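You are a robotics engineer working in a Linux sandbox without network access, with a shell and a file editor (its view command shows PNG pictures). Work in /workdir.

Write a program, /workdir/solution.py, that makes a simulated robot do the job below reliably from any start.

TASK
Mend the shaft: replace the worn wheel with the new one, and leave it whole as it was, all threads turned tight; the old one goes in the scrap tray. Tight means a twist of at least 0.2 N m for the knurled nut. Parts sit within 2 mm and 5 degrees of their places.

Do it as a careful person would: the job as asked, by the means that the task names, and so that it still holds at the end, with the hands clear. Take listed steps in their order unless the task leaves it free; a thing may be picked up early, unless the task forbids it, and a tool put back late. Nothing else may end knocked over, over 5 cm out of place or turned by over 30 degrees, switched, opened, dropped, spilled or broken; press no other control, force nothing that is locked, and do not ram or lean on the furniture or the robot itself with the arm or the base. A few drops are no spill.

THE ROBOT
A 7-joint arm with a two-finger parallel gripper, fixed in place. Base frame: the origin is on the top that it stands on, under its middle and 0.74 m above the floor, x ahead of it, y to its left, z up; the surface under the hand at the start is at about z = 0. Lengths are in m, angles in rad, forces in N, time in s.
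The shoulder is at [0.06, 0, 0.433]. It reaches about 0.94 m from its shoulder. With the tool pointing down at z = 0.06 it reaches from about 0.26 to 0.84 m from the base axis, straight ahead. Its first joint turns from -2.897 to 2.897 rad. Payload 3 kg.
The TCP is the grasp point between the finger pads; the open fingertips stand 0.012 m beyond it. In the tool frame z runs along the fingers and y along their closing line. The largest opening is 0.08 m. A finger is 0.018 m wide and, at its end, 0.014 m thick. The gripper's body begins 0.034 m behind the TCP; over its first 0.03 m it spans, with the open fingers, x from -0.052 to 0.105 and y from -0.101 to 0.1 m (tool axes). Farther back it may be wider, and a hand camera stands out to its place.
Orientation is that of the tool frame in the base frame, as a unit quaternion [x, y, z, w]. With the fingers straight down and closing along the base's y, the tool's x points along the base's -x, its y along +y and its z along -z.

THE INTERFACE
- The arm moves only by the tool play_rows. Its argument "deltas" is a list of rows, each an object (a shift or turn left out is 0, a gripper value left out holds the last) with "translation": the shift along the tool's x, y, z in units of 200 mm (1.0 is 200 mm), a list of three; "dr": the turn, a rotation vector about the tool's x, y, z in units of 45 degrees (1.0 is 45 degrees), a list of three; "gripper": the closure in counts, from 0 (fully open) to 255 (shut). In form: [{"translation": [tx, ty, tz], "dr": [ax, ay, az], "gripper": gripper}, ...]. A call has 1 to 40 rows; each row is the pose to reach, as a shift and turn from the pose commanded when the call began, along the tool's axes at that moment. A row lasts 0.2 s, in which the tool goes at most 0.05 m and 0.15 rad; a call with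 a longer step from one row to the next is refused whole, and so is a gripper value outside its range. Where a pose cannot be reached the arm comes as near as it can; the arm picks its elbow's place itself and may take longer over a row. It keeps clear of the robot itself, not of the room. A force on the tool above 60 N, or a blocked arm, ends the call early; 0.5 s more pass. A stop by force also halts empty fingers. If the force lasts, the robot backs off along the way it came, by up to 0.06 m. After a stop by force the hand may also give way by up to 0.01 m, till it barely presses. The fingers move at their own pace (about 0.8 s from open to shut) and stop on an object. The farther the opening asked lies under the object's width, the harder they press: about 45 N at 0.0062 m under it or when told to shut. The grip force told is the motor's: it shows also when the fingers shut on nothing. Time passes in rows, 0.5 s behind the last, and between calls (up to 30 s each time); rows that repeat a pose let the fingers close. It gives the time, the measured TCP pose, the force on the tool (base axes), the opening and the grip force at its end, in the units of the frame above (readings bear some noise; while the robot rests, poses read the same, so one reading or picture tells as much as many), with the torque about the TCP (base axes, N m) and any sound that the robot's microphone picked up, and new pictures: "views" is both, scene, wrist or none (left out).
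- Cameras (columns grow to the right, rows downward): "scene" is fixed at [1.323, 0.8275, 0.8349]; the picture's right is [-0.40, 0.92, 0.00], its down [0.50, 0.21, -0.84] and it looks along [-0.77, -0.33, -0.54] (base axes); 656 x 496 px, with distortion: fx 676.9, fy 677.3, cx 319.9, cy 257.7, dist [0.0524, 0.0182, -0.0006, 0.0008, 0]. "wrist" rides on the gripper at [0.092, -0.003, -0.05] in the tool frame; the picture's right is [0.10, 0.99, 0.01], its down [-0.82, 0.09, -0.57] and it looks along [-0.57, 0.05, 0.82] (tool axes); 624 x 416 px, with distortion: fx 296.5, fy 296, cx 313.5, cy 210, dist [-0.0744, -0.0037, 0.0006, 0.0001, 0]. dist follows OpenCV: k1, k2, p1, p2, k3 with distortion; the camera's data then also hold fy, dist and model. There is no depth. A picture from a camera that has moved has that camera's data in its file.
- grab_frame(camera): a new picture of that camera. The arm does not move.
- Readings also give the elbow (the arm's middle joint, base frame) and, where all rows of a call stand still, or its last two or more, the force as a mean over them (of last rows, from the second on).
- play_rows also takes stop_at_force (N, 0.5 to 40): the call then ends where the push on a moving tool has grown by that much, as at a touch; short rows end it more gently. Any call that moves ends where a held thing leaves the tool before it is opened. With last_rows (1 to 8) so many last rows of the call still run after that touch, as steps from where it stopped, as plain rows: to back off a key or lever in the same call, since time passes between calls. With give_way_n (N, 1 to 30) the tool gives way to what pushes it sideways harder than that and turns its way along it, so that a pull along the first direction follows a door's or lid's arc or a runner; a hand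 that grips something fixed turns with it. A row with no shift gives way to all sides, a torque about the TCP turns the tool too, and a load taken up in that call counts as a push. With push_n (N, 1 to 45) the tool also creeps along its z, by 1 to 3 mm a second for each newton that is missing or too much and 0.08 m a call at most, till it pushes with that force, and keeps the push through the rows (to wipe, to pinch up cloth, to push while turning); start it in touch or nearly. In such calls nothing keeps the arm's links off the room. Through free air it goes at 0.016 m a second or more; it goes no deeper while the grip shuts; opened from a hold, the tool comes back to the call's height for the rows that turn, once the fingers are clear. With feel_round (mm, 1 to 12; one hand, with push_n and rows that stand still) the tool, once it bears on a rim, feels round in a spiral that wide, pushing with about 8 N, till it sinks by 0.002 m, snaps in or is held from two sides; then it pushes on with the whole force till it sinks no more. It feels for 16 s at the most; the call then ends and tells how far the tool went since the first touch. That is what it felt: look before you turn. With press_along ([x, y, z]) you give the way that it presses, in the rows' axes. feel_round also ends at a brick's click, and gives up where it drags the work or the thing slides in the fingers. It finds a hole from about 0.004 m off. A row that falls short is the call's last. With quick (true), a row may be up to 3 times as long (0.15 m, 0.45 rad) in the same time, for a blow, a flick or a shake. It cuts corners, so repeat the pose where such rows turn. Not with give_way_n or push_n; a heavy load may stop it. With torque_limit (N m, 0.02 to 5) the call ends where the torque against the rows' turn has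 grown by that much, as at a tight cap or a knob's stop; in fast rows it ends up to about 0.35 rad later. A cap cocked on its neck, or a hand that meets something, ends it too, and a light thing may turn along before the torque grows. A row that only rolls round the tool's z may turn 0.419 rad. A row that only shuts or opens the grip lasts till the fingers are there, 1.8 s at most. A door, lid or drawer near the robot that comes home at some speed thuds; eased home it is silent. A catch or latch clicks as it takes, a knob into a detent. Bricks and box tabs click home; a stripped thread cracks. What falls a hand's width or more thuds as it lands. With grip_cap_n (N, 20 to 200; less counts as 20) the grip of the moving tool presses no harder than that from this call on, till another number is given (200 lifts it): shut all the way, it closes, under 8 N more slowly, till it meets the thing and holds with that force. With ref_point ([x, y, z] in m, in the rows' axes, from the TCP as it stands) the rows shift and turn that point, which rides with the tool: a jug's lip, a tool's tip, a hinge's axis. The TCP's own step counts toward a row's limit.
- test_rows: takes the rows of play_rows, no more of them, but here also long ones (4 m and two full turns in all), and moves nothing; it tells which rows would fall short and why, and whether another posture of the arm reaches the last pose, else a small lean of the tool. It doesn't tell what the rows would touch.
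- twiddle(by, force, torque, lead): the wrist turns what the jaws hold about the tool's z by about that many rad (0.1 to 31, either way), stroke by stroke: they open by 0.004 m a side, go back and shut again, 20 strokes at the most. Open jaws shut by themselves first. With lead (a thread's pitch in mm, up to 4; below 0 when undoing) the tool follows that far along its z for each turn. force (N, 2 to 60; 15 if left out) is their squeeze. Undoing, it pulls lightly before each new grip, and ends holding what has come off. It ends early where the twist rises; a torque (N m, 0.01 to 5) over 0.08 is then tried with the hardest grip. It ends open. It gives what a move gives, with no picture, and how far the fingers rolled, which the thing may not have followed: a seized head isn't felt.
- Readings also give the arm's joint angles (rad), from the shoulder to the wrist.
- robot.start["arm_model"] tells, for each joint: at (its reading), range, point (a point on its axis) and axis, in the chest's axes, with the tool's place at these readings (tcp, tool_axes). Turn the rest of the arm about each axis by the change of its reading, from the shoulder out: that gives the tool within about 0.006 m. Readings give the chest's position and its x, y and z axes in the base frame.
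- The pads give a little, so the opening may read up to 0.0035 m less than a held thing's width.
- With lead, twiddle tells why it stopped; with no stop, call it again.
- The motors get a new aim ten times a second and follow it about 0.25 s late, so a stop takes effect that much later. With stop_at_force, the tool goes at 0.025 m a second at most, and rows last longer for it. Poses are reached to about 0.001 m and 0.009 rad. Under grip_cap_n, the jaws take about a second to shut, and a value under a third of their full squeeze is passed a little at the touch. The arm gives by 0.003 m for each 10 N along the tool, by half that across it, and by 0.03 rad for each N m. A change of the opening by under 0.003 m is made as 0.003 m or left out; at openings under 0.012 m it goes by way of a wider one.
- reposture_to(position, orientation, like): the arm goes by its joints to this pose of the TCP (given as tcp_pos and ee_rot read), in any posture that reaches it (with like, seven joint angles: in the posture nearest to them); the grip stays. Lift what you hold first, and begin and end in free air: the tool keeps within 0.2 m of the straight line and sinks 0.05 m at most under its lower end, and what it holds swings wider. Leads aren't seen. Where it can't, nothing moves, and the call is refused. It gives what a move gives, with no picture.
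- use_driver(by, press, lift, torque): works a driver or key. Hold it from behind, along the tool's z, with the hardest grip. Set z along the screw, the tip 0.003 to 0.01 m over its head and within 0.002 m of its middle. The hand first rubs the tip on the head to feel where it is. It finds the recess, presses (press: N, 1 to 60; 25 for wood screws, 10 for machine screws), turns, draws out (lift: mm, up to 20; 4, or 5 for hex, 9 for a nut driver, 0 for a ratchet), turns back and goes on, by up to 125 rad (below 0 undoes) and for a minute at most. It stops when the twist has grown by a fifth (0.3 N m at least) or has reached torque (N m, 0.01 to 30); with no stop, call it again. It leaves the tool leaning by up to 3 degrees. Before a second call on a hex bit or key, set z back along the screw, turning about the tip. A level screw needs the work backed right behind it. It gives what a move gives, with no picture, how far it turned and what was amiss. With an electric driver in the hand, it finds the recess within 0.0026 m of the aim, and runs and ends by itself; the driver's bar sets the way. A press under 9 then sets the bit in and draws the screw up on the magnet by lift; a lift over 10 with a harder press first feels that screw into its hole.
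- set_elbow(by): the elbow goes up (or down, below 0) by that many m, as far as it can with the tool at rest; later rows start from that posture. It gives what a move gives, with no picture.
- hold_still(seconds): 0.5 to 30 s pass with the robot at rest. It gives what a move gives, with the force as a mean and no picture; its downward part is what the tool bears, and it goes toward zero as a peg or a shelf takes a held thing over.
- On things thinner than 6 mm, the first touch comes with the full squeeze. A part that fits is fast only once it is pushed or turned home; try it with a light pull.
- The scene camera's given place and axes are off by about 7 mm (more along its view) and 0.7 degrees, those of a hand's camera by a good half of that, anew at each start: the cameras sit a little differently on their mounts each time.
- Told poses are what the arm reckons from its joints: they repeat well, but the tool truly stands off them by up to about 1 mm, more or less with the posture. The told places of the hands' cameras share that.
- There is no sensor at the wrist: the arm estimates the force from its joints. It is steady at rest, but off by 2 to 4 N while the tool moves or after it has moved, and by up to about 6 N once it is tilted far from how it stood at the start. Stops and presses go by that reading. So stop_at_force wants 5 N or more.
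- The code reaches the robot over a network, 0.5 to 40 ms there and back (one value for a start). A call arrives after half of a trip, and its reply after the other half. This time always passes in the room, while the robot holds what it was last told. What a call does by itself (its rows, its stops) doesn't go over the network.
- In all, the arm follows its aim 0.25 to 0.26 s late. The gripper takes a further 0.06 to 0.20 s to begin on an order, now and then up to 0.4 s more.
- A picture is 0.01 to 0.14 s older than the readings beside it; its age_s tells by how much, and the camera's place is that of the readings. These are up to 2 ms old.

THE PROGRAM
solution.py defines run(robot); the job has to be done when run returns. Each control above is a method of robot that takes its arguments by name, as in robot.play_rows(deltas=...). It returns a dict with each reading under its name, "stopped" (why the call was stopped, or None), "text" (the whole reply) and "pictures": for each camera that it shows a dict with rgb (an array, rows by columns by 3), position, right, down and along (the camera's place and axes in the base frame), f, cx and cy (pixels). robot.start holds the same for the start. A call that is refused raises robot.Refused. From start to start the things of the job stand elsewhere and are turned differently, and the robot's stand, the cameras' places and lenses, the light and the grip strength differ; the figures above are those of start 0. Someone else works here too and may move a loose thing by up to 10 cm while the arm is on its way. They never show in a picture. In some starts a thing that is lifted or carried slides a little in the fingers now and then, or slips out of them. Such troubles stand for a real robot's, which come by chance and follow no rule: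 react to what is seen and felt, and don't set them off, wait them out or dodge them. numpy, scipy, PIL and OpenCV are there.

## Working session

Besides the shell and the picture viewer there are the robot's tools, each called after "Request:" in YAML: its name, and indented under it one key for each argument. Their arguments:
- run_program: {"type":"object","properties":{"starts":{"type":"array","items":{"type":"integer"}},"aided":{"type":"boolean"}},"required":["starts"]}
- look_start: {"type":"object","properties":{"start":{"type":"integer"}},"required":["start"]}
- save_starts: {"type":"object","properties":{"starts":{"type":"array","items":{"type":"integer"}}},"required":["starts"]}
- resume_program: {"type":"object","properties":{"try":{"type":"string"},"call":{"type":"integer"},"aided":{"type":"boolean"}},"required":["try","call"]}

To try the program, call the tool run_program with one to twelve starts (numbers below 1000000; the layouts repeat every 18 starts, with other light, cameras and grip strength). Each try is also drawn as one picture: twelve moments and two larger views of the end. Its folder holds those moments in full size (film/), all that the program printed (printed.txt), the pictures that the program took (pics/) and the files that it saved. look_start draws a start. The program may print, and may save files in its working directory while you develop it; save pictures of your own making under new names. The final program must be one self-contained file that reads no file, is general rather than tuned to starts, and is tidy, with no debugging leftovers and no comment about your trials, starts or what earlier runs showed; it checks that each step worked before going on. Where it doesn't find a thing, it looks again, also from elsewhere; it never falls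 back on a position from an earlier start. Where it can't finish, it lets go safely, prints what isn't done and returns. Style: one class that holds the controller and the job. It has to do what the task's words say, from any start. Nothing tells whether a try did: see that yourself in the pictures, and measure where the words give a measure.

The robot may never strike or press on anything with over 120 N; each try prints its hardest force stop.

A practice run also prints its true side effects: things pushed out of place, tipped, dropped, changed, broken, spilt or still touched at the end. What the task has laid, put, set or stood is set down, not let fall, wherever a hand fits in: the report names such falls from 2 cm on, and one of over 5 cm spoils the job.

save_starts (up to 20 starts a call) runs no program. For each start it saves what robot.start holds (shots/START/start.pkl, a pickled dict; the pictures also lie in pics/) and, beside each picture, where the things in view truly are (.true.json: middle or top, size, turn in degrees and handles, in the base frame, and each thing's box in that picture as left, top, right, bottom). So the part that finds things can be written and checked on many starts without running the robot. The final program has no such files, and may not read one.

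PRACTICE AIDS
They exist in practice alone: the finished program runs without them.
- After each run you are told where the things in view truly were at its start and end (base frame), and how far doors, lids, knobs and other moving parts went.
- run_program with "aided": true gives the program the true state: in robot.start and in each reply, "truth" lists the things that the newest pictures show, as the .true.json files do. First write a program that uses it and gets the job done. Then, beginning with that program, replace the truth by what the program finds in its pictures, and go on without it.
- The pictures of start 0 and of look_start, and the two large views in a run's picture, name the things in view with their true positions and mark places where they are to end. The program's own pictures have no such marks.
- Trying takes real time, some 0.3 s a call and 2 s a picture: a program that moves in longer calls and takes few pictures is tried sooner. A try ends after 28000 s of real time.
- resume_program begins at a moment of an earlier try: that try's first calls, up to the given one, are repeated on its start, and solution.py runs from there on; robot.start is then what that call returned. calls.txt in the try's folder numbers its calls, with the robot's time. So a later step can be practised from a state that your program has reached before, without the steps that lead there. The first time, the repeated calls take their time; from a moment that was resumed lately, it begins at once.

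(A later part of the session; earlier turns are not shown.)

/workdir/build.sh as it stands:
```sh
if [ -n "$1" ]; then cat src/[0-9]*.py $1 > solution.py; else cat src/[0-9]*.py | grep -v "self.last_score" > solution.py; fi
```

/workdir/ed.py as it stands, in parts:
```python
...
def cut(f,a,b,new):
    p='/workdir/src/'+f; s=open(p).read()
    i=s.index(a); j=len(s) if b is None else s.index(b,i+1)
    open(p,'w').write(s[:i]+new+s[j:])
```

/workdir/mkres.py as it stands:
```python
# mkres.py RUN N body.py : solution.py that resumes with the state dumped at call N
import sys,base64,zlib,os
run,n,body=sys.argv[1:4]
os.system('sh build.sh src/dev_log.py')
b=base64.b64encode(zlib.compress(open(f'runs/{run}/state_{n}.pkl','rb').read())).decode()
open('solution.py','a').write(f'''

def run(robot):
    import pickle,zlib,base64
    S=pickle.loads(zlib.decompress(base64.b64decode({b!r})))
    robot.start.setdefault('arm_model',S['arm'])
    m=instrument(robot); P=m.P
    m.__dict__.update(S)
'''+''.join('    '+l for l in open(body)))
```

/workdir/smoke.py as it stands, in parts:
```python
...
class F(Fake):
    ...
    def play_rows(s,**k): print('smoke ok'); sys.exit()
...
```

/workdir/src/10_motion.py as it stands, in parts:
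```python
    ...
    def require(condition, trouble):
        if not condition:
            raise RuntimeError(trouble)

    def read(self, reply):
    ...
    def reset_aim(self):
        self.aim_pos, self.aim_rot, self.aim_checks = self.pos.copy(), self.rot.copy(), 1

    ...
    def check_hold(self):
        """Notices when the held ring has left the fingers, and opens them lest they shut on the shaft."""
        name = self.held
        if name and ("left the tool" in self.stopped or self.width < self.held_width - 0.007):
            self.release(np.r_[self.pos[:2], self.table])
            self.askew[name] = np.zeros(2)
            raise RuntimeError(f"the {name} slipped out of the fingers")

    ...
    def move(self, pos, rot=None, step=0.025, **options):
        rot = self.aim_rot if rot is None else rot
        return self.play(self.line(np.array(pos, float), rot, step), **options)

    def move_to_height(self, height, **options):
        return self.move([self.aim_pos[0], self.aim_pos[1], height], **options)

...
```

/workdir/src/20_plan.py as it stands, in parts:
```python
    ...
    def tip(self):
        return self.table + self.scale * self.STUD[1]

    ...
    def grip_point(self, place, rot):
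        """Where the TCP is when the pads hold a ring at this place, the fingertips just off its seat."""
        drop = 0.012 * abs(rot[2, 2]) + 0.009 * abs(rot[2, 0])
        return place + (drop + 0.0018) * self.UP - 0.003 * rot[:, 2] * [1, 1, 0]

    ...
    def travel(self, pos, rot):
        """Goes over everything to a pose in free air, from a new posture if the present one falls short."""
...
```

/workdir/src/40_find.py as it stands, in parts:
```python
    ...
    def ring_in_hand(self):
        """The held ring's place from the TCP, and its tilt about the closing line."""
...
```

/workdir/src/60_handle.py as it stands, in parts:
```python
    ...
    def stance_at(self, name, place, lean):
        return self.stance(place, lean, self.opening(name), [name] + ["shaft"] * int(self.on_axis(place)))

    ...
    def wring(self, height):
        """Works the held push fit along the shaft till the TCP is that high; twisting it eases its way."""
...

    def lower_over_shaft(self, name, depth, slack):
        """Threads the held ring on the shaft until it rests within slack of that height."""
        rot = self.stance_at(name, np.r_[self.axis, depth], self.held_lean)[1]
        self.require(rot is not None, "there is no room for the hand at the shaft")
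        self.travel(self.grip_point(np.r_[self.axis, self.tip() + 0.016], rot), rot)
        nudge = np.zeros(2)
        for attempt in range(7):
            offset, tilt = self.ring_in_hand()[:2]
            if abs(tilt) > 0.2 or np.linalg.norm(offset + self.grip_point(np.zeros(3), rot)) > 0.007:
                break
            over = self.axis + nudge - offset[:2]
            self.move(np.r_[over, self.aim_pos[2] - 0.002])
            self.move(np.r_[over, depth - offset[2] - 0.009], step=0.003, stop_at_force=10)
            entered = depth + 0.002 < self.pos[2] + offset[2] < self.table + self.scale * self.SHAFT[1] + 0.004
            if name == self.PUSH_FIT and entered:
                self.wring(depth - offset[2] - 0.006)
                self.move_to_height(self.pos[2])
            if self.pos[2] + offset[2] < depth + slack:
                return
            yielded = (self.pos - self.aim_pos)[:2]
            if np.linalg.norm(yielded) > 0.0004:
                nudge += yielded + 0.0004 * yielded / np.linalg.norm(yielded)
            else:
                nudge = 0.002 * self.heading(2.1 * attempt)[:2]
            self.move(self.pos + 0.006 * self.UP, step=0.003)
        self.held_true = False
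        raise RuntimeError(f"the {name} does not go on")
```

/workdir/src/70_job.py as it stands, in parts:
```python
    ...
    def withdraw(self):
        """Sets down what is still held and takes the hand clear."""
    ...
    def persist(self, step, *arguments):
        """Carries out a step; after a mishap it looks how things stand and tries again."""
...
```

```bash
cd /workdir && cat src/30_vision.py src/50_survey.py
```

```text
    # ------------------------------------------------------------------ seeing

    @staticmethod
    def tones(rgb):
        """Brightness, red against green and yellow against blue, on a logarithmic scale."""
        r, g, b = np.moveaxis(np.log(np.asarray(rgb, np.float32) + 12), -1, 0)
        return np.stack([(r + g + b) / 6, r - g, (r + g) / 2 - b], axis=-1)

    def look(self, camera="wrist"):
        return self.as_view(self.robot.grab_frame(camera=camera)["pictures"][camera], camera)

    def as_view(self, picture, camera):
        rgb = cv2.GaussianBlur(np.asarray(picture["rgb"], np.float32), (0, 0), 0.6)
        return {
            "rgb": rgb, "tones": self.tones(rgb), "eye": np.array(picture["position"], float),
            "axes": np.array([picture["right"], picture["down"], picture["along"]], float),
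            "focal": np.array([picture["f"], picture.get("fy", picture["f"])]),
            "middle": np.array([picture["cx"], picture["cy"]]),
            "dist": np.array(picture.get("dist", np.zeros(5))),
            "hand": (self.pos, self.rot, self.width, self.held) if camera == "wrist" else None,
        }

    def camera(self, view, mount=None):
        """A camera's place and axes, corrected for how it truly sits on the hand."""
        if view["hand"] is None:
            return view["eye"], view["axes"]
        mount = self.mount if mount is None else mount
        return (view["eye"] + mount[:3] @ view["axes"],
                cv2.Rodrigues(mount[3:])[0] @ view["axes"])

    def project(self, view, points, mount=None):
        """Pixels of points; those far outside the field of view come to -1000."""
        eye, axes = self.camera(view, mount)
        local = (points - eye) @ axes.T
        depth = np.maximum(local[..., 2], 1e-3)
        x, y = local[..., 0] / depth, local[..., 1] / depth
        k1, k2, p1, p2, k3 = view["dist"]
        r2 = x * x + y * y
        gain = 1 + r2 * (k1 + r2 * (k2 + r2 * k3))
        bent = np.stack([x * gain + 2 * p1 * x * y + p2 * (r2 + 2 * x * x),
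                         y * gain + p1 * (r2 + 2 * y * y) + 2 * p2 * x * y], axis=-1)
        pixels = bent * view["focal"] + view["middle"]
        pixels[r2 > 1.4 * np.sum((view["middle"] / view["focal"]) ** 2)] = -1000
        return pixels

    @staticmethod
    def sample(image, pixels):
        return cv2.remap(image, pixels.astype(np.float32), None, cv2.INTER_LINEAR,
                         borderMode=cv2.BORDER_REPLICATE)

    def in_sight(self, view, points, margin=0.003):
        """Which points lie in the picture and not behind the hand or what it holds."""
        pixels = self.project(view, points)
        seen = np.all((pixels > 4) & (pixels < np.array(view["rgb"].shape[1::-1]) - 5), axis=-1)
        if view["hand"] is None:
            return seen
        pos, rot, width, held = view["hand"]
        side = width / 2
        boxes = [self.HAND[0], *self.fingers(width)]
        if held:
            boxes.append(np.array([[-side - 0.008, -side, -side], [side, side, side + 0.012]]))
        eye = (self.camera(view)[0] - pos) @ rot
        ray = (points - pos) @ rot - eye + 1e-9
        for low, high in boxes:
            a, b = (low - margin - eye) / ray, (high + margin - eye) / ray
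            enter, leave = np.minimum(a, b).max(-1), np.maximum(a, b).min(-1)
            seen &= (enter > leave) | (enter > 1) | (leave < 0)
        return seen

    def layers(self, names, scale=None, nut_gap=0.0):
        """Rings one on another as cylinders: foot, top, radius, side colour and face bands."""
        scale = self.scale if scale is None else scale
        found, foot = [], 0.0
        for name in names:
            radius, thickness, side, bands = self.RINGS[name]
            foot += nut_gap if name == "nut" else 0.0
            found.append((foot, foot + scale * thickness, scale * radius, side,
                          [(scale * edge, colour) for edge, colour in bands]))
            foot += scale * thickness
        if "boss" in names:
            for radius, top in (self.SHAFT, self.STUD):
                found.append((0.0, scale * top, scale * radius, None, []))
        return found

    @staticmethod
    def uncovered(points, toward, layers):
        """Which points, given from the cylinders' axis, are seen along the directions toward."""
        toward = np.broadcast_to(toward, points.shape)
        run = toward[:, :2] / np.maximum(toward[:, 2:], 1e-3)
        nearest = -(points[:, :2] * run).sum(1) / np.maximum((run ** 2).sum(1), 1e-9)
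        seen = np.ones(len(points), bool)
        for foot, top, radius, _, bands in layers:
            low, high = np.maximum(foot - points[:, 2], 0), top - points[:, 2]
            least, first, last = (np.linalg.norm(points[:, :2] + run * rise[:, None], axis=1)
                                  for rise in (np.clip(nearest, low, high), low, high))
            bore = bands[-1][0] if len(bands) > 1 else 0.0
            seen &= (high < 1e-4) | (least > radius - 1e-4) | (np.maximum(first, last) < bore + 1e-4)
        return seen

    def patches(self, layers, ground, elevation):
        """Places, tones and apparent areas of the patches seen from +x at this elevation."""
        points, colours, areas = [], [], []
        ground_radius, ground_colour = ground
        mat = (0.0, 0.0, ground_radius, None, [(ground_radius, ground_colour), (layers[0][2], None)])
        for foot, top, radius, side, bands in [mat] + layers:
            for (outer, colour), (inner, _) in zip(bands, bands[1:] + [(0.0, None)]):
                for middle in inner + (outer - inner) * np.array([0.3, 0.75] if colour else []):
                    points += list(self.circle([0, 0], middle, [top], 12))
                    colours += [colour] * 12
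                    areas += [middle * (outer - inner) * np.pi / 12 * np.sin(elevation)] * 12
            for angle in np.radians([-60, -28, 0, 28, 60] if side else []):
                for share in (0.27, 0.73):
                    points.append(radius * self.heading(angle) + (foot + share * (top - foot)) * self.UP)
                    colours.append(side)
                    areas.append(radius * (top - foot) * np.cos(angle) * np.cos(elevation) / 3.8)
        points = np.array(points)
        seen = self.uncovered(points, np.array([np.cos(elevation), 0, np.sin(elevation)]), layers)
        tones = self.tones([self.COLOURS[c] for c in colours]) - self.tones(self.COLOURS["table"])
        return points[seen], tones[seen], np.array(areas)[seen]

    def table_tone(self, view):
        """The tone that most of the table has in this picture, as a white balance."""
        if "table" not in view:
            middle = np.array([0.45, 0.0]) if self.axis is None else self.axis
            points = self.grid(middle, 0.4, 0.015)
            seen = points[self.in_sight(view, points)]
            tones = self.sample(view["tones"], self.project(view, (seen if len(seen) else points)[None]))[0]
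            alike = np.linalg.norm(tones[::5, None, 1:] - tones[:, 1:], axis=2) < 0.03
            grey = np.exp(-(tones[::5, 1] / 0.2) ** 2)
            view["table"] = tones[alike[np.argmax(alike.sum(1) * grey)]].mean(0)
        return view["table"]

    def grid(self, middle, reach, step):
        run = np.arange(-reach, reach + step / 2, step)
        x, y = np.meshgrid(middle[0] + run, middle[1] + run)
        return np.c_[x.ravel(), y.ravel(), np.full(x.size, self.table)]

    def likeness(self, view, layers, ground, places):
        """For each place, how well (up to 1) the picture shows the cylinders standing there."""
        toward = self.camera(view)[0] - places - layers[-1][1] / 2 * self.UP
        level = np.linalg.norm(toward[:, :2], axis=1) + 1e-9
        steps = np.round(np.arctan2(toward[:, 2], level) / 0.1)
        white = self.table_tone(view)
        score = np.zeros(len(places))
        for step in np.unique(steps):
            points, tones, areas = self.patches(layers, ground, np.clip(0.1 * step, 0.1, 1.55))
            weight = areas / areas.sum()
            tones[:, 0] -= weight @ tones[:, 0]
            power = weight @ (tones ** 2).sum(1)
            chosen = np.flatnonzero(steps == step)
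            for part in np.array_split(chosen, len(chosen) // 2000 + 1):
                cos, sin = (toward[part, :2] / level[part, None]).T[:, :, None]
                turned = np.stack([cos * points[:, 0] - sin * points[:, 1],
                                   sin * points[:, 0] + cos * points[:, 1],
                                   np.ones_like(cos) * points[:, 2]], axis=-1)
                seen = self.sample(view["tones"], self.project(view, places[part, None] + turned)) - white
                seen[..., 0] -= (seen[..., 0] @ weight)[:, None]
                shared, own = (seen * tones).sum(2) @ weight, (seen ** 2).sum(2) @ weight
                gain = np.clip(np.sqrt(own / power), 0.7, 1.4)
                score[part] = 2 * gain * shared / (own + gain ** 2 * power)
        return score

    def best_place(self, views, layers, ground, places):
        """The place that the views together speak for most, and how strongly."""
        total, count = np.zeros(len(places)), np.zeros(len(places))
        for view in views:
            seen = self.in_sight(view, places + layers[-1][1] / 2 * self.UP)
            if seen.any():
                total[seen] += np.maximum(self.likeness(view, layers, ground, places[seen]), 0) ** 2
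                count[seen] += 1
        score = np.sqrt(total / np.maximum(count, 1.0 if len(views) == 1 else 1.3))
        return places[np.argmax(score)].copy(), score.max()

    def rims(self, layers, count=48):
        """Points on the edges of the cylinders, and their tangents."""
        circles = []
        for foot, top, radius, _, bands in layers:
            circles += [(edge, top) for edge, _ in bands]
            circles += [(edge, foot) for edge, _ in bands[:1] + bands[1:][-1:]]
        points = np.vstack([self.circle([0, 0], radius, [z], count) for radius, z in circles])
        return points, np.cross(self.UP, points)

    @staticmethod
    def edge_field(view):
        """Each pixel's edge direction as a doubled angle, fading to zero where there is no edge."""
        if "edges" not in view:
            image = np.log(view["rgb"] + 12)
            dx, dy = cv2.Sobel(image, -1, 1, 0) / 8, cv2.Sobel(image, -1, 0, 1) / 8
            xx, yy, xy = (dx * dx).sum(2), (dy * dy).sum(2), (dx * dy).sum(2)
            view["edges"] = np.dstack([yy - xx, -2 * xy]) / (xx + yy + 0.004)[..., None]
        return view["edges"]

    def facing(self, view, name, poses):
        """For each pose: the middle of the ring's face toward the camera, the way through it, and spokes.

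        A pose is a place and, for a ring that is not level, the yaw toward which it tilts and the tilt.
        """
        axes = Rotation.from_euler("ZY", poses[:, 3:] if poses.shape[1] > 3 else [[0, 0]]).as_matrix()
        half = self.size(name)[1] / 2
        middles = poses[:, :3] + half * self.UP
        side = np.sign(((self.camera(view)[0] - middles) * axes[..., 2]).sum(1, keepdims=True))
        out = half * side * axes[..., 2]
        return (middles + out)[:, None], -2 * out[:, None], self.circle([0, 0], 1.0, [0.0], 24) @ axes.swapaxes(1, 2)

    def roundness(self, view, name, poses):
        """For each pose, how well (up to 1) the picture's edges run along a ring's rims."""
        (_, top, radius, _, bands), = self.layers([name])
        face, through, spokes = self.facing(view, name, poses)
        toward = self.camera(view)[0] - face
        near = (toward * spokes).sum(2, keepdims=True) > radius
        marks = []
        for rim in [radius * spokes + through * near] + [edge * spokes for edge, _ in bands[1:]]:
            pixels = self.project(view, face + rim)
            u, v = np.moveaxis(np.roll(pixels, 1, 1) - np.roll(pixels, -1, 1), -1, 0)
            field = self.sample(self.edge_field(view), pixels)
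            length = np.hypot(u, v) + 1e-3
            marks.append(((field[..., 0] * (u * u - v * v) + field[..., 1] * 2 * u * v) / length).sum(1)
                         / length.sum(1))
        shown = np.minimum(np.abs((toward * through).sum(2) / np.linalg.norm(toward, axis=2))[:, 0] / top / 0.5, 1)
        score = (marks[0] + shown * np.mean(marks[1:], axis=0)) / (1 + shown)
        return score * (0.75 + 0.4 * self.dark_seal(view, face, spokes, bands)) if name == "bearing" else score

    def dark_seal(self, view, face, spokes, bands):
        """For each face of a bearing, the share of the spokes on which the seal is darker than both races."""
        outer, seal, inner = (self.sample(view["tones"], self.project(view, face + (a + b) / 2 * spokes))[..., 0]
                              for (a, _), (b, _) in zip(bands, bands[1:]))
        return np.mean(seal < np.minimum(outer, inner), axis=1)

    def hue_match(self, view, name, poses):
        """For each pose, how near (up to 1) the picture's colour is to that of the ring's face."""
        (_, _, radius, side, bands), = self.layers([name])
        face, through, spokes = self.facing(view, name, poses)
        band = self.project(view, face + 0.15 * through + (radius + bands[1][0]) / 2 * spokes[:, ::2])
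        wanted = (self.tones(self.COLOURS[side]) - self.tones(self.COLOURS["table"]))[1:]
        seen = (np.median(self.sample(view["tones"], band), axis=1) - self.table_tone(view))[:, 1:]
        depth = np.clip(seen @ wanted / (wanted @ wanted), 0.8, 1.3)
        miss = np.linalg.norm(seen - depth[:, None] * wanted, axis=1)
        return 1 / (1 + (miss / (0.2 + 0.3 * np.linalg.norm(wanted))) ** 4)

    def ring_score(self, view, name, poses):
        """For each pose, how well (up to 1) the picture shows the ring there."""
        scores = []
        for part in np.array_split(poses, len(poses) // 4000 + 1):
            score = self.hue_match(view, name, part)
            score[score < 0.4] = 0
            if score.any():
                score[score > 0] *= self.roundness(view, name, part[score > 0])
            scores.append(np.maximum(score, 0))
        return np.concatenate(scores)

    def edges_near(self, view, points, tangents, reach):
        """The picture's edges within reach pixels of the points: pixels, normals and weights."""
        pixels = self.project(view, points)
        along = self.project(view, points + 0.01 * tangents) - pixels
        normals = along[:, ::-1] * [1, -1] / (np.linalg.norm(along, axis=1)[:, None] + 1e-9)
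        offsets = np.arange(-reach - 0.75, reach + 0.76, 0.25)
        strip = self.sample(view["rgb"], pixels[:, None] + offsets[:, None] * normals[:, None])
        slope, offsets = np.linalg.norm(strip[:, 4:] - strip[:, :-4], axis=2), offsets[3:-3]
        peaks = (slope[:, 1:-1] >= slope[:, :-2]) & (slope[:, 1:-1] > slope[:, 2:])
        strength = slope[:, 1:-1] * peaks
        best = np.argmax(strength * np.exp(-(offsets / reach) ** 2), axis=1)
        strength = strength[np.arange(len(best)), best]
        return pixels + offsets[best, None] * normals, normals, np.clip((strength - 4) / 16, 0, 1)

    def fit_rims(self, views, model, guess, spread, reaches):
        """Fits values to the edges in the views; model(values) gives layers, place, axes, mount.

        Returns the values and the share of the rims that lie on an edge.
        """
        def world(values):
            layers, place, axes, mount = model(values)
            return self.rims(layers)[0] @ axes.T + place, mount

        def misses(values):
            points, mount = world(values)
            return np.concatenate([((self.project(view, points[seen], mount) - pixels) * normals).sum(1)
                                   for view, seen, pixels, normals, _ in found])

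        values = np.array(guess, float)
        for reach in reaches:
            layers, place, axes, self.mount = model(values)
            local, tangents = self.rims(layers)
            points, found = world(values)[0], []
            for view in views:
                bare = dict(view, hand=view["hand"][:3] + (None,))
                toward = (self.camera(view)[0] - points) @ axes
                seen = self.uncovered(local, toward, layers) & self.in_sight(bare, points, 0.001)
                if seen.any():
                    found.append((view, seen, *self.edges_near(view, points[seen],
                                                               tangents[seen] @ axes.T, reach)))
            if not found:
                return values, 0.0
            strength = np.concatenate([entry[4] for entry in found])
            weight = np.sqrt(strength / (1 + (2 * misses(values) / reach) ** 4)) / 2
            values = least_squares(lambda v: np.r_[weight * misses(v), (v - guess) / spread], values,
                                   x_scale=spread, method="lm", max_nfev=4 * len(values) + 4).x
        return values, np.mean(strength * (np.abs(misses(values)) < 0.8))


    # ------------------------------------------------------------ looking round

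    def overview(self, point, turn=0.0):
        """Views from high over the table round a point, or round one that much further round the base."""
        bearing = np.clip(self.bearing_of(point) + turn, -1.9, 1.5)
        middle = np.clip(np.linalg.norm(point[:2] - self.shoulder[:2]), 0.46, 0.64)
        views = []
        for aside, inward, lean in ((-0.13, 0.11, 25), (-0.07, 0.02, 8), (0.07, 0.02, 8), (0.13, 0.11, 25)):
            distance = middle - inward
            self.travel(*self.from_polar([bearing + aside / distance, distance, 0.4, 0.0, np.radians(lean)]))
            views.append(self.look())
        return views, self.shoulder + middle * self.heading(bearing)

    def find_shaft(self):
        """Finds the shaft roughly, and returns the views from above that show it."""
        guesses = [self.spot_shaft([self.as_view(picture, camera)], self.shoulder, 0.9, 0.006)
                   for camera, picture in self.robot.start["pictures"].items()]
        guess = max(guesses, key=lambda entry: entry[1])[0]
        self.move_to_height(0.4)
        for turn in self.SEARCH_TURNS:
            views, middle = self.overview(guess, turn)
            place, score = self.spot_shaft(views, middle, 0.3, 0.004)
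            if score > 0.5:
                self.axis = place[:2]
                return views if np.linalg.norm(place - guess) < 0.12 else self.overview(place)[0]
        raise RuntimeError("the shaft is not found")

    def hover(self, point, lean, swings):
        """Holds the hand over a point. Tells if there was room for that."""
        merit, rot = self.stance(point, lean, 0.08, ["shaft"], swings)
        if merit > 0.3:
            self.travel(self.grip_point(point, rot), rot)
        return merit > 0.3

    def hover_over_shaft(self, lean=0.0, swings=range(-90, 136, 15), height=0.03):
        self.require(self.hover(np.r_[self.axis, self.tip() + height], lean, swings), "there is no room for a look")

    def feel_table(self):
        """The table's height, by a light touch with the shut fingers."""
        spot, rot = self.parking_spot("nut", [0.0])
        self.travel(spot + self.HOVER * self.UP, rot)
        self.set_jaws(0.0)
        self.move_to_height(self.table, step=0.003, stop_at_force=6)
        self.move_to_height(self.pos[2] - 0.003)
        height = self.pos[2] - 0.012
        self.move_to_height(self.table + self.HOVER)
        self.set_jaws(0.08)
        self.require(abs(height - self.table) < 0.007, "the table is not felt where it was seen")
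        return height

    def survey(self):
        """Finds and measures the shaft and everything round it."""
        self.mount, self.table, self.scale = np.zeros(6), 0.0, 1.0
        views = self.find_shaft()
        leaflet = self.find_leaflet(views)
        if leaflet is None:
            leaflet = self.find_leaflet(views + self.overview(self.axis, -0.4)[0] + self.overview(self.axis, 0.4)[0])
        if leaflet is not None:
            self.leaflet = leaflet
        close = []
        for lean, swings, heights in ((0.0, self.SIDES[0], (0.12, 0.03)), (0.0, self.SIDES[1], (0.12, 0.03)),
                                      (self.LEAN, self.SWINGS, (0.03,)), (0.0, self.SIDES[2], (0.03,))):
            for height in heights:
                self.hover_over_shaft(lean, swings, height)
                close.append(self.look())
        self.place_shaft(close + views)
        self.require(self.fit_shaft(close + views, 0.01) > 0.3, "the shaft does not look as it should")
        self.plate_yaw = self.fit_plate(close + views)
        self.tray = self.find_tray(views, self.axis, 0.5)
        self.bare = self.find_bare_table(views)
        self.loose["new wheel"], score = self.spot_ring(views, "new wheel", self.axis, 0.5, 0.003)
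        if score < self.SEEN or self.tray is None:
            self.take_stock()
        self.table = self.bare[:, 2] = self.feel_table()
        self.fit_shaft(close + views, 1e-5)

    def inspect(self, name, place):
        """A ring's most likely pose round a place, as seen from three sides, and its score."""
        heights = (self.tip() + self.HOVER, self.table + self.LEAFLET_HEIGHT + 0.02)
        points = [self.into_band(np.r_[place[:2], height], (0.3, 0.72)) for height in heights]
        views = [self.look() for swings in self.SIDES if any(self.hover(point, 0.0, swings) for point in points)]
        return self.spot_askew(views, name, place) if views else (None, 0.0)

    def search(self, name, views, middle, finds):
        """Seeks a ring in views from above, then from near by, adding to the finds. Tells if it is sure."""
        in_place = self.SURE if name in self.askew else self.SEEN
        for around, reach, least in ((self.loose[name], 0.009, in_place), (middle, 0.51, self.SURE)):
            place, score = self.spot_ring(views, name, around, reach, 0.003)
            if score > least:
                self.loose[name] = place
                self.askew.pop(name, None)
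                return True
        places, hints = self.ring_map(views, name, middle, 0.51, 0.003, self.SLANTS[:10])
        hints = hints.max(0) * self.in_range(places)
        for _ in range(4):
            for place, _, _ in finds:
                hints[np.linalg.norm((places - place)[:, :2], axis=1) < 0.05] = 0
            if finds and hints.max() < 0.3:
                break
            place = places[np.argmax(hints)] if finds else self.loose[name]
            finds.append((place, *self.inspect(name, place)))
            _, pose, score = max(finds, key=lambda entry: entry[2])
            if score > self.SEEN:
                self.loose[name], self.askew[name] = pose[:3], pose[3:]
            if score > self.SURE:
                return True
        return False

    def take_stock(self):
        """Looks anew for the tray, for bare table and for each ring that lies about."""
        self.set_jaws(0.08)
        missing, tray = {name: [] for name in self.loose}, None
        for turn in self.SEARCH_TURNS:
            views, middle = self.overview(self.axis, turn)
            tray = tray or self.find_tray(views, middle, 0.55)
            self.tray = tray or self.tray
            if turn == 0:
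                self.bare = self.find_bare_table(views)
            missing = {name: finds for name, finds in missing.items() if not self.search(name, views, middle, finds)}
            if tray and not missing:
                return
```

```bash
cd /workdir && cat src/40_find.py; cat ed.py; cat lg.sh; cat marg.py; cat b1.py; ls runs | tail -50
```

```text
    # ---------------------------------------------------------- finding things

    def in_range(self, places):
        distance = np.linalg.norm((places - self.shoulder)[:, :2], axis=1)
        return (distance > 0.15) & (distance < 0.9) & (places[:, 0] > -0.2)

    def spot_shaft(self, views, middle, reach, step):
        places = self.grid(middle, reach, step)
        return self.best_place(views, self.layers(self.stack, nut_gap=0.002),
                               (self.PLATE[1], "green"), places[self.in_range(places)])

    def place_shaft(self, views):
        """Narrows down the shaft's place and the camera's mount by where each view shows the shaft."""
        lift = 0.1 * self.UP
        marks = [self.project(view, self.spot_shaft([view], self.axis, 0.03, 0.001)[0][None] + lift)
                 for view in views]

        def misses(v):
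            off = [self.project(view, v[None, :3] + lift, np.r_[v[3:], 0, 0, 0]) - mark
                   for view, mark in zip(views, marks)]
            return np.r_[np.ravel(off) / 2, v[2:] / [0.01, 0.004, 0.004, 0.004]]

        values = least_squares(misses, np.r_[self.axis, self.table, self.mount[:3]], x_scale=0.001).x
        self.axis, self.table, self.mount = values[:2], values[2], np.r_[values[3:], 0, 0, 0]

    def fit_shaft(self, views, table_spread):
        """Fits the shaft's place and size and the camera's mount to its rims. Returns how well they fit."""
        def model(v):
            return self.layers(self.stack, v[3], v[4])[3:], v[:3], np.eye(3), v[5:]

        spread = np.array([0.01, 0.01, table_spread, 0.04, 0.004] + [0.005] * 3 + [0.008] * 3)
        values, quality = self.fit_rims(views, model, np.r_[self.axis, self.table, self.scale, 0.002, self.mount],
                                        spread, (6, 5, 4, 3, 3, 2, 2, 2))
        self.axis, self.table, self.scale, self.mount = values[:2], values[2], values[3], values[5:]
        return quality

    def fit_plate(self, views):
        """The turn of the shaft's green plate."""
        def greenness(yaw, grow):
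            plate = self.scale * self.PLATE
            points = self.outline(self.axis, yaw, plate + grow, [self.table + plate[2]])
            seen = [self.sample(view["tones"], self.project(view, points[None]))[0][self.in_sight(view, points)]
                    for view in views]
            return -np.mean(np.clip(np.vstack(seen)[:, 1], -1, 0.1) + np.vstack(seen)[:, 0])

        return max(np.radians(np.arange(0, 180, 3)), key=lambda a: greenness(a, -0.004) - greenness(a, 0.005))

    def rays(self, view, pixels):
        (fx, fy), (cx, cy) = view["focal"], view["middle"]
        flat = cv2.undistortPointsIter(np.array(pixels, float)[:, None],
                                       np.array([[fx, 0, cx], [0, fy, cy], [0, 0, 1]]), view["dist"],
                                       None, None, (cv2.TERM_CRITERIA_COUNT, 40, 0))[:, 0]
        rays = np.c_[flat, np.ones(len(flat))] @ self.camera(view)[1]
        return rays / np.linalg.norm(rays, axis=1)[:, None]

    def textured_points(self, views):
        """Points in space, from features that two views share."""
        sift, found, points = cv2.SIFT_create(contrastThreshold=0.015), [], [np.zeros((0, 3))]
        for view in views:
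            grey = view["rgb"].mean(2)
            keys, codes = sift.detectAndCompute(np.uint8(np.clip(grey * 110 / grey.mean(), 0, 255)), None)
            if len(keys) > 2:
                found.append((self.camera(view)[0], self.rays(view, [key.pt for key in keys]), codes))
        for k, (eye_a, rays_a, codes_a) in enumerate(found):
            for eye_b, rays_b, codes_b in found[:k]:
                for first, second in cv2.BFMatcher().knnMatch(codes_a, codes_b, k=2):
                    a, b = rays_a[first.queryIdx], rays_b[first.trainIdx]
                    if first.distance < 0.85 * second.distance and a @ b < 0.995:
                        s, t = np.linalg.lstsq(np.c_[a, -b], eye_b - eye_a, rcond=None)[0]
                        if min(s, t) > 0.15 and np.linalg.norm(eye_a + s * a - eye_b - t * b) < 0.005:
                            points.append((eye_a + s * a + eye_b + t * b)[None] / 2)
        return np.vstack(points)

    def find_leaflet(self, views):
        """Points on the leaning leaflet and its stand, found by its print; None if it is not seen."""
        points = self.textured_points(views) - np.r_[self.axis, self.table]
        points = points[(points[:, 2] > 0.035) & (points[:, 2] < self.LEAFLET_HEIGHT)
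                        & (np.linalg.norm(points[:, :2], axis=1) < 0.65)]
        best, yaw, feet = np.zeros(len(points), bool), 0.0, np.arange(0.04, 0.45, 0.004)
        for angle in np.radians(np.arange(0, 360, 1.0)):
            foot = points @ self.heading(angle) - self.LEAFLET_LEAN * points[:, 2]
            on_face = np.abs(foot - feet[:, None]) < 0.008
            if on_face.sum(1).max() > best.sum():
                best, yaw = on_face[np.argmax(on_face.sum(1))], angle
        if best.sum() < 25:
            return None
        back, along = self.heading(yaw), self.heading(yaw + np.pi / 2)
        foot = np.median(points[best] @ back - self.LEAFLET_LEAN * points[best, 2])
        run = np.sort(points[best] @ along)
        run = max(np.split(run, np.flatnonzero(np.diff(run) > 0.07) + 1), key=len)
        margin = max(0.03, 0.40 - np.ptp(run))
        profile = [(foot + self.LEAFLET_LEAN * z, z) for z in np.linspace(0, self.LEAFLET_HEIGHT, 20)]
        profile += [(foot + 0.2 - 0.18 * z, z) for z in np.linspace(0, self.LEAFLET_HEIGHT, 8)]
        return np.r_[self.axis, self.table] + np.array(
            [u * along + v * back + z * self.UP
             for u in np.linspace(run[0] - margin, run[-1] + margin, 28) for v, z in profile])

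    def top_view(self, view, points):
        """The picture's tones, against the table's, on a square grid of points, and which are seen."""
        side = int(round(np.sqrt(len(points))))
        tones = self.sample(view["tones"], self.project(view, points.reshape(side, side, 3)))
        return tones - self.table_tone(view), self.in_sight(view, points).reshape(side, side)

    def behind_shaft(self, view, points):
        column = [(0.0, self.scale * self.STUD[1] + 0.01, 0.031, None, [])]
        return ~self.uncovered(points - self.seat([]), self.camera(view)[0] - points, column)

    def find_tray(self, views, middle, reach):
        """The red tray's middle, yaw and half sizes; None if no whole tray is seen."""
        step = 0.002
        points = self.grid(middle, reach, step)
        votes = 0.0
        for view in views:
            rim, seen = self.top_view(view, points + self.TRAY_RIM * self.UP)
            foot, foot_seen = self.top_view(view, points + self.TRAY_FLOOR * self.UP)
            seen &= ~self.behind_shaft(view, points + self.TRAY_RIM * self.UP).reshape(seen.shape)
            foot_seen &= ~self.behind_shaft(view, points).reshape(seen.shape)
            votes = votes + seen * np.where((rim[..., 1] > 0.4) & ((foot[..., 1] > 0.25) | ~foot_seen), 1.0, -1.1)
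        red = cv2.morphologyEx(np.uint8(votes > 0), cv2.MORPH_CLOSE, np.ones((5, 5), np.uint8))
        red = cv2.morphologyEx(red, cv2.MORPH_OPEN, np.ones((3, 3), np.uint8))
        contours = cv2.findContours(red, cv2.RETR_EXTERNAL, cv2.CHAIN_APPROX_SIMPLE)[0]
        for contour in sorted(contours, key=cv2.contourArea, reverse=True):
            centre, sides, angle = cv2.minAreaRect(contour)
            half = (np.array(sides) + 1) * step / 2
            if (0.04 < half.min() < 0.075 and 0.065 < half.max() < 0.11
                    and cv2.contourArea(contour) > 0.7 * np.prod(sides)):
                return points[0, :2] + np.array(centre) * step, np.radians(angle), half
        return None

    def sees_tray(self):
        """Tells if a look from near by shows red all over where the tray is taken to be."""
        view, (middle, yaw, half) = self.look(), self.tray
        points = self.grid(middle, half.max(), 0.004) + self.TRAY_RIM * self.UP
        points = points[self.within(points, middle, yaw, half - 0.008) & self.open_to_view(view, points)]
        if len(points) < 20:
            return False
        tones = self.sample(view["tones"], self.project(view, points[None]))[0] - self.table_tone(view)
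        self.last_score = np.mean(tones[:, 1] > 0.25), len(points)
        return np.mean(tones[:, 1] > 0.25) > 0.9

    def find_bare_table(self, views):
        """Places round the shaft that have nothing but plain table top within 6 cm."""
        step = 0.005
        points = self.grid(self.axis, 0.45, step)
        votes = 0.0
        for view in views:
            tones, seen = self.top_view(view, points)
            tones = cv2.blur(tones, (2, 2))
            change = cv2.morphologyEx(tones, cv2.MORPH_GRADIENT, np.ones((3, 3), np.uint8))
            plain = (np.linalg.norm(tones[..., 1:], axis=2) < 0.13) & (np.linalg.norm(change, axis=2) < 0.13)
            votes = votes + seen * np.where(plain & (tones[..., 0] > -0.35), 1.0, -0.9)
        stand = self.within(points, self.STAND.mean(0), 0.0, np.ptp(self.STAND, axis=0) / 2)
        free = (votes > 0) & ~stand.reshape(votes.shape)
        room = cv2.distanceTransform(np.pad(np.uint8(free), 1), cv2.DIST_L2, 5)[1:-1, 1:-1]
        return points.reshape(*room.shape, 3)[::4, ::4][room[::4, ::4] * step > 0.06]

    def within(self, points, middle, yaw, half):
        """Which points lie over a level rectangle."""
        local = (points[..., :2] - middle) @ np.array([[np.cos(yaw), -np.sin(yaw)], [np.sin(yaw), np.cos(yaw)]])
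        return np.all(np.abs(local) < half[:2], axis=-1)

    def on_axis(self, place):
        return np.linalg.norm(place[..., :2] - self.axis, axis=-1) < 0.015

    def on_shaft(self, name):
        place = self.loose.get(name, self.seat([]))
        return name in self.stack or self.on_axis(place) and place[2] > self.seat(self.FIXED)[2] - 0.005

    def resting_places(self, name, middle, reach, step):
        """A square grid of places on the table, plate or tray, and which of them a ring can have."""
        places = self.grid(middle, reach, step)
        places[self.within(places, self.axis, self.plate_yaw, self.scale * self.PLATE), 2] += self.PLATE[2]
        if self.tray is not None:
            places[self.within(places, *self.tray), 2] += self.TRAY_FLOOR
        taken = [self.axis] + [place[:2] for other, place in self.loose.items() if other != name]
        return places, np.linalg.norm(places[:, None, :2] - taken, axis=2).min(1) > 0.02

    def tilted(self, name, places, slant):
        """The poses of a ring that rests on these places with a slant (yaw and tilt)."""
        radius, thickness = self.size(name)
        rise = radius * np.sin(slant[1]) + thickness / 2 * (np.cos(slant[1]) - 1)
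        return np.c_[places + rise * self.UP, np.tile(slant, (len(places), 1))] if slant[1] else places

    def open_to_view(self, view, points):
        """Which points near the table are hidden by neither the hand, the shaft nor the leaflet."""
        if "leaflet" not in view:
            view["leaflet"] = np.zeros(view["rgb"].shape[:2], np.float32)
            pixels = self.project(view, self.leaflet)
            if (pixels[:, 0] > -1000).any():
                cv2.fillConvexPoly(view["leaflet"], cv2.convexHull(np.int32(pixels[pixels[:, 0] > -1000])), 1.0)
        column, row = np.clip(np.int32(self.project(view, points)), 0, np.array(view["rgb"].shape[1::-1]) - 1).T
        return self.in_sight(view, points) & ~self.behind_shaft(view, points) & (view["leaflet"][row, column] == 0)

    def ring_map(self, views, name, middle, reach, step, slants=((0, 0),)):
        """Places round a middle, and how well (up to 1) the views show a loose ring there with any slant."""
        places, possible = self.resting_places(name, middle, reach, step)
        side = int(round(np.sqrt(len(places))))
        tops = places + self.size(name)[1] * self.UP
        total, count = np.zeros((len(slants), len(places))), np.zeros(len(places))
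        for view in views:
            seen = self.open_to_view(view, tops)
            edges = self.sample(self.edge_field(view), self.project(view, tops.reshape(side, side, 3)))
            busy = cv2.blur(np.float32(np.linalg.norm(edges, axis=2) > 0.5), (int(0.06 / step),) * 2).ravel() > 0.03
            chosen = seen & possible & busy
            count += seen
            for k, slant in enumerate(slants if chosen.any() else []):
                score = np.zeros(len(places))
                score[chosen] = self.ring_score(view, name, self.tilted(name, places[chosen], slant))
                nearby = cv2.dilate(score.reshape(side, side), np.ones((3, 3), np.uint8)).ravel()
                total[k] += (0.9 * nearby + 0.1 * score) ** 2 * seen
        return places, np.sqrt(total / np.maximum(count, 1.0 if len(views) == 1 else 1.5))

    def spot_ring(self, views, name, middle, reach, step):
        """The place at which the views best show a loose ring lying flat, and how well (up to 1)."""
        places, (score,) = self.ring_map(views, name, middle, reach, step)
        return places[np.argmax(score)], score.max()

    def best_pose(self, views, name, poses):
        """The pose near the given ones at which the views show a ring best, and how well (up to 1)."""
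        chance, scatter = np.random.default_rng(0), np.array([0.002, 0.002, 0.003, 0.2, 0.12])
        for share in (1.0, 1.0, 0.7, 0.5, 0.3, 0.2):
            tries = np.repeat(poses, 12, axis=0)
            poses = np.vstack([poses, tries + share * scatter * chance.normal(size=tries.shape)])
            threaded = self.on_axis(poses)
            poses[:, 2] = np.maximum(poses[:, 2], np.where(threaded, self.seat(self.stack)[2], self.table))
            tops = poses[:, :3] + self.size(name)[1] * self.UP
            seen = [threaded | self.open_to_view(view, tops) for view in views]
            score = sum(self.ring_score(view, name, poses) * shown for view, shown in zip(views, seen))
            score /= np.maximum(np.sum(seen, axis=0), 1.4)
            poses = poses[np.argsort(-score)[:100]]
        return poses[0], score.max()

    def spot_askew(self, views, name, middle):
        """The pose, of any slant, at which near views show a ring best: round a middle or on the shaft."""
        places, score = self.ring_map(views, name, middle, 0.06, 0.003, self.SLANTS)
        best = zip(*np.unravel_index(np.argsort(-score, axis=None)[:150], score.shape))
        groups = [[np.r_[self.tilted(name, places[[at]], self.SLANTS[k])[0, :3], self.SLANTS[k]] for k, at in best]]
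        if np.linalg.norm(middle[:2] - self.axis) < 0.06:
            heights = np.arange(self.seat(self.stack)[2], self.tip() + 0.003, 0.002)
            groups.append([np.r_[self.axis, z, yaw, 0.0] for z in heights for yaw in np.radians([0, 45, 90, 135])])
        return max((self.best_pose(views, name, np.array(poses)) for poses in groups), key=lambda entry: entry[1])

    def fit_ring(self, view, name, place, spread):
        """A ring's exact place and its axis, fitted to its rims."""
        (_, top, radius, side, bands), = self.layers([name])
        bevel = self.BEVELS.get(name, 0.0)
        shape = [(bevel, top - bevel, radius - bevel, side, [(radius - bevel, side)] + bands[1:])]

        def model(v):
            return shape, place + v[:3], cv2.Rodrigues(np.r_[v[3:], 0.0])[0], self.mount

        values = self.fit_rims([view], model, np.zeros(5), np.array(spread), (4, 3, 2, 2))[0]
        return place + values[:3], model(values)[2][:, 2]

    def ring_in_hand(self):
        """The held ring's place from the TCP, and its tilt about the closing line."""
        view, name, ahead = self.look(), self.held, self.ahead(self.rot)
        shifts = np.mgrid[-0.014:0.0141:0.001, -0.001:0.0011:0.001, -0.009:0.0091:0.0015].reshape(3, -1).T
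        places = self.pos - self.grip_point(np.zeros(3), self.rot) + shifts @ [ahead, self.rot[:, 1], self.UP]
        score = self.roundness(view, name, places) - 20 * shifts[:, 2] ** 2
        self.last_score = score.max()
        place, axis = self.fit_ring(view, name, places[np.argmax(score)], [0.004] * 3 + [0.1] * 2)
        self.require(score.max() > 0.35, f"the {name} is not seen in the fingers")
        return place - self.pos, np.arcsin(axis @ ahead)

    def ring_on_shaft(self, view, name, below):
        """How high over the rings below it the view shows a ring on the shaft; None if it doesn't."""
        seat = self.seat(below)
        gaps = np.arange(-0.003, self.tip() - seat[2] + 0.002, 0.0005)
        places = seat + np.outer(gaps, self.UP)
        score = self.ring_score(view, name, places)
        self.last_score = score.max()
        if score.max() < (0.4 if name == "nut" else 0.3):
            return None
        spread = [0.0003, 0.0003, 0.003, 0.01, 0.01]
        return self.fit_ring(view, name, places[np.argmax(score)], spread)[0][2] - seat[2]
def sub(f,a,b,n=1):
    p='/workdir/src/'+f; s=open(p).read()
    assert s.count(a)>=1,('missing',a)
    assert n==0 or s.count(a)==n,('count',s.count(a),a)
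    open(p,'w').write(s.replace(a,b))
def cut(f,a,b,new):
    p='/workdir/src/'+f; s=open(p).read()
    i=s.index(a); j=len(s) if b is None else s.index(b,i+1)
    open(p,'w').write(s[:i]+new+s[j:])
# brief log: lg.sh run [pattern-from]
grep -vE "^      #[0-9]+ (play_rows|grab_frame).*[] ] +$|^      pic|grab_frame|stance_at|= persist|every row is in" runs/$1/log.txt | sed -E 's/STOP: stopped in row ([0-9]+): the force on the tool changed.*/FSTOP\1/; s/\[view( view)*\]/V/; s/arr\(3, 3\)/R/g; s/  +/ /g; s/\{.stop_at_force.: ([0-9]+)\}/f\1/; s/\[boss pulley[a-z ]*\]//; s/play_rows/p/' | cut -c1-${2:-200}
import re,sys,glob
import numpy as np
for f in sorted(sum((glob.glob(f'runs/{p}*/log.txt') for p in sys.argv[1:]),[])):
    L=open(f).read().split('\n'); o=[f.split('/')[1]]
    g=lambda key,pat:[float(x) for l in L if key in l for x in re.findall(pat,l)[:1]]
    h=g('= ring_in_hand',r'score ([-\d.]+)'); s=g('= ring_on_shaft',r'score ([-\d.]+)')
    la=[float(re.findall(r'([\d.]+)\] [\d.]+s',l)[0]) for l in L if '= spot_ring [[view]' in l]
    o+=['hand %.2f/%d'%(min(h or [9]),len(h)),'shaft %.2f'%min(s or [9]),'look',str(np.round(sorted(la)[:3],2))]
    o+=['tray '+' '.join(re.findall(r'score (.*?\])',l)[0] for l in L if '= sees_tray' in l).replace('  ','')]
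    o+=['fitq %s'%np.round(g('= fit_shaft',r'-> ([\d.]+)')[-1:],2)]
    gaps={}
    for l in L:
        mm=re.search(r'= ring_on_shaft \[view ([a-z ]+) \[.*-> ([-\d.]+)',l)
        if mm: gaps[mm[1]]=float(mm[2])
    o+=['gaps',str(np.round(np.array(list(gaps.values()))*1e3,1))]
    F=[np.linalg.norm(eval(x)) for l in L for x in re.findall(r' F (\[[^\]]*\])',l)]
    o+=['Fmax %.0f'%max(F)]
    print(' '.join(o))
def trial(name,depth,offs):
    m.fetch(name,m.lean_for(name))
    rot=m.stance_at(name,np.r_[m.axis,depth],m.held_lean)[1]
    m.travel(m.grip_point(np.r_[m.axis,m.tip()+.016],rot),rot)
    for off in offs:
        o,t=m.ring_in_hand(); over=m.axis+np.array(off)/1e3-o[:2]
        m.move(np.r_[over,m.aim_pos[2]-.002]); m.move(np.r_[over,depth-o[2]-.009],step=.003,stop_at_force=10)
        a=(m.pos+o-np.r_[m.axis,depth])*1e3
        r=robot.play_rows(deltas=[{}]*2,push_n=8,feel_round=5,press_along=(-m.aim_rot[2]).tolist()); m.read(r); m.reset_aim()
        print(name,off,'tilt %.2f'%t,a.round(1),'->',((m.pos+o-np.r_[m.axis,depth])*1e3).round(1),m.force,m.stopped[:110])
        m.lift_clear()
    m.park(); m.persist(m.fit,name) if name!='nut' else 0
trial('bearing',m.seat(m.stack)[2],[(0,0),(3,0),(-2,2.5)])
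trial('collar',m.seat(m.stack)[2],[(3,0),(-2,2.5)])
trial('nut',m.tip()-.005,[(2,0),(-2,3),(-3,-1)])
016_start10
016_start2
016_start7
016_start8
017_start10
018_start2
019_start13
019_start2
019_start3
019_start6
019_start7
019_start9
020_start15
020_start16
020_start5
020_start7
021_start16
021_start5
021_start7
022_start2
022_start3
022_start6
022_start8
023_start10
023_start14
023_start17
023_start2
024_start17
025_start17
026_start17
027_start1
027_start17
027_start7
027_start9
028_start18
028_start21
028_start22
028_start23
028_start24
028_start26
028_start29
028_start30
028_start31
028_start33
028_start34
028_start35
029_start30
030_start30
031_start30
032_start23
```

```bash
cd /workdir && cp -r src src_bak2 && python3 - <<'E'
from ed import *
cut('60_handle.py','    def lower_over_shaft',None,'''    def feel_way_on(self):
        """With the held ring resting on a rim of the shaft, feels round until it sinks over it."""
        down = -self.UP @ self.aim_rot
        self.read(self.robot.play_rows(deltas=[{}] * 2, push_n=8, feel_round=5, press_along=down.tolist()))
        self.reset_aim()
        self.check_hold()

    def lower_over_shaft(self, name, depth, slack):
        """Threads the held ring on the shaft until it rests within slack of that height."""
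        rot = self.stance_at(name, np.r_[self.axis, depth], self.held_lean)[1]
        self.require(rot is not None, "there is no room for the hand at the shaft")
        self.travel(self.grip_point(np.r_[self.axis, self.tip() + 0.016], rot), rot)
        offset, tilt = self.ring_in_hand()
        shift = np.linalg.norm(offset + self.grip_point(np.zeros(3), rot))
        self.require(abs(tilt) < 0.2 and shift < 0.007, f"the {name} has shifted in the fingers")
        self.move(np.r_[self.axis - offset[:2], self.aim_pos[2] - 0.002])
        goal, shoulder = depth - offset[2], self.table + self.scale * self.SHAFT[1] - offset[2]
        for _ in range(4):
            self.move_to_height(goal - 0.009, step=0.003, stop_at_force=10)
            if name == self.PUSH_FIT and goal + 0.002 < self.pos[2] < shoulder - 0.002:
                self.wring(goal - 0.006)
                self.move_to_height(self.pos[2])
            if self.pos[2] > goal + slack:
                self.feel_way_on()
            if self.pos[2] < goal + slack:
                return
        raise RuntimeError(f"the {name} does not go on")
''')
E
grep -n "STATE\|>> persist" runs/023_start10/log.txt | head -30; sh lg.sh 026_start17 | grep -A25 "lower_over_shaft \[bearing" | head -60; cat runs/032_start23/printed.txt
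```

```text
1:>> persist [survey]
2:STATE 0
72:>> persist [undo_nut]
73:STATE 39
138:>> persist [lay_aside collar]
139:STATE 79
167:>> persist [lay_aside bearing]
168:STATE 95
196:>> persist [lay_aside spacer]
197:STATE 111
225:>> persist [scrap_worn_wheel]
226:STATE 127
308:>> persist [fit new wheel]
309:STATE 173
825:>> persist [fit spacer]
826:STATE 429
864:>> persist [fit bearing]
865:STATE 449
906:>> persist [fit collar]
907:STATE 472
985:>> persist [do_up_nut]
986:STATE 512
1052:>> persist [check_tray]
1053:STATE 547
1076:>> persist [withdraw]
1077:STATE 561
bearing (0, 0) tilt -0.01 [-0.5  0.3 19.4] -> [-0.4  0.2 16. ] [-1.3  0.  -0.9] stopped in row 2: it sank and bears again, or is held from two sides; the commanded pose is now the measured o
bearing (3, 0) tilt -0.04 [ 3.1 -0.7 19.6] -> [ 0.8 -0.7 15.7] [-0.4  1.  -1.1] stopped in row 2: it sank and bears again, or is held from two sides; the commanded pose is now the measured o
bearing (-2, 2.5) tilt -0.03 [-1.5  2.4 39.5] -> [ 1.  -1.3 18.8] [ 0.6 -1.1 -2.8] stopped in row 2: it sank and bears again, or is held from two sides; the commanded pose is now the measured o
collar (3, 0) tilt -0.00 [ 3.2  0.5 10.9] -> [1.  0.1 3.7] [ 1.8  0.3 -1.3] stopped in row 2: it sank and bears again, or is held from two sides; the commanded pose is now the measured o
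collar (-2, 2.5) tilt -0.10 [-2.3  2.9 10.8] -> [-0.9  0.5 -0.5] [2.1 0.1 0.7] stopped in row 2: it sank and bears again, or is held from two sides; the commanded pose is now the measured o
nut (2, 0) tilt 0.00 [ 2.1 -0.6  6. ] -> [-1.7  1.4  0.5] [-0.1 -0.8 -0.9] stopped in row 2: it sank and bears again, or is held from two sides; the commanded pose is now the measured o
nut (-2, 3) tilt 0.00 [-1.7  1.7  0.3] -> [-1.4  1.1  0.1] [ 1.6  0.6 -0.3] stopped in row 2: it sank and bears again, or is held from two sides; the commanded pose is now the measured o
Traceback (most recent call last):
  File "solution.py", line 1639, in run
    trial('nut',m.tip()-.005,[(2,0),(-2,3),(-3,-1)])
    ~~~~~^^^^^^^^^^^^^^^^^^^^^^^^^^^^^^^^^^^^^^^^^^^
  File "solution.py", line 1635, in trial
    m.lift_clear()
    ~~~~~~~~~~~~^^
  File "solution.py", line 1204, in lift_clear
    raise RuntimeError("the hand does not come up")
RuntimeError: the hand does not come up
```

```bash
cd /workdir && grep -n "STATE\|>> persist" runs/027_start17/log.txt | paste - - | cut -c1-100;  grep -n "STATE\|>> persist" runs/028_start35/log.txt | paste - - | cut -c1-100; sh lg.sh 027_start17 | grep -A14 "lower_over_shaft \[bearing" | head -40
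cat > b2.py <<'E'
for n in ['new wheel','spacer','bearing','collar']:
    m.persist(m.fit,n)
m.persist(m.do_up_nut)
m.withdraw()
E
python3 mkres.py 023_start10 173 b2.py
```

```text
1:>> persist [survey]	2:STATE 0
71:>> persist [undo_nut]	72:STATE 39
153:>> persist [lay_aside collar]	154:STATE 89
184:>> persist [lay_aside bearing]	185:STATE 105
218:>> persist [lay_aside spacer]	219:STATE 124
248:>> persist [lay_aside worn wheel]	249:STATE 140
280:>> persist [fit new wheel]	281:STATE 156
354:>> persist [fit spacer]	355:STATE 195
394:>> persist [fit bearing]	395:STATE 216
442:>> persist [fit collar]	443:STATE 244
481:>> persist [do_up_nut]	482:STATE 265
559:>> persist [scrap_worn_wheel]	560:STATE 306
600:>> persist [withdraw]	601:STATE 326
1:>> persist [survey]	2:STATE 0
71:>> persist [undo_nut]	72:STATE 39
154:>> persist [lay_aside collar]	155:STATE 90
185:>> persist [lay_aside bearing]	186:STATE 106
219:>> persist [lay_aside spacer]	220:STATE 125
249:>> persist [lay_aside worn wheel]	250:STATE 141
281:>> persist [fit new wheel]	282:STATE 157
365:>> persist [fit spacer]	366:STATE 201
405:>> persist [fit bearing]	406:STATE 222
545:>> persist [fit collar]	546:STATE 306
585:>> persist [do_up_nut]	586:STATE 327
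653:>> persist [scrap_worn_wheel]	654:STATE 364
693:>> persist [withdraw]	694:STATE 384
>> lower_over_shaft [bearing 0.0879 0.0050]
 TRUTH ball bearing [0.447, 0.042] [0.144, 0.156] 0
 = fit_ring [view bearing [0.4504 0.044 0.1421] [0.0040 0.0040 0.0040 0.1000 0.1000]] -> [[0.4487 0.0433 0.1438] [ 0.0117 -0.0022 0.9999]] 0.0s 
 = ring_in_hand [] -> [[ 0.0052 0.001 -0.0152] -0.0114] 0.1s score 0.75 ring at [0.4487 0.0433 0.1438]
 #231 p 21 f10 t 524.8 [0.4401, 0.0414, 0.1203] F [1.1, 2.3, 0.1] w 0.0388 39.8 j [ 0.07 0.34 0.01 2.73 -0.09 0.06 0.06] FSTOP15
>> wring [0.1002]
>> press_home [bearing]
 #241 p 18 f35 t 552.8 [0.4441, 0.0419, 0.1134] F [0.4, 2.8, 1.5] w 0.0275 0.0 j [ 0.09 0.37 0. 2.71 -0.07 0.07 0.06] FSTOP18
 TRUTH ball bearing [0.444, 0.042] [0.089, 0.101] 0
 = fit_ring [view bearing [0.4439 0.042 0.0899] [0.0003 0.0003 0.0030 0.0100 0.0100]] -> [[0.4439 0.0421 0.0895] [0.0019 0.0019 1. ]] 0.0s 
 = ring_on_shaft [view bearing ] -> 0.0015 0.1s score 0.53 
>> persist [fit collar]
STATE 244
>> pick_up [collar 0.7854]
 = spot_ring [V collar [ 0.6137 0.0527 -0.005 ] 0.0150 0.0015] -> [[ 0.6152 0.0527 -0.0049] 0.8803] 0.0s 
```

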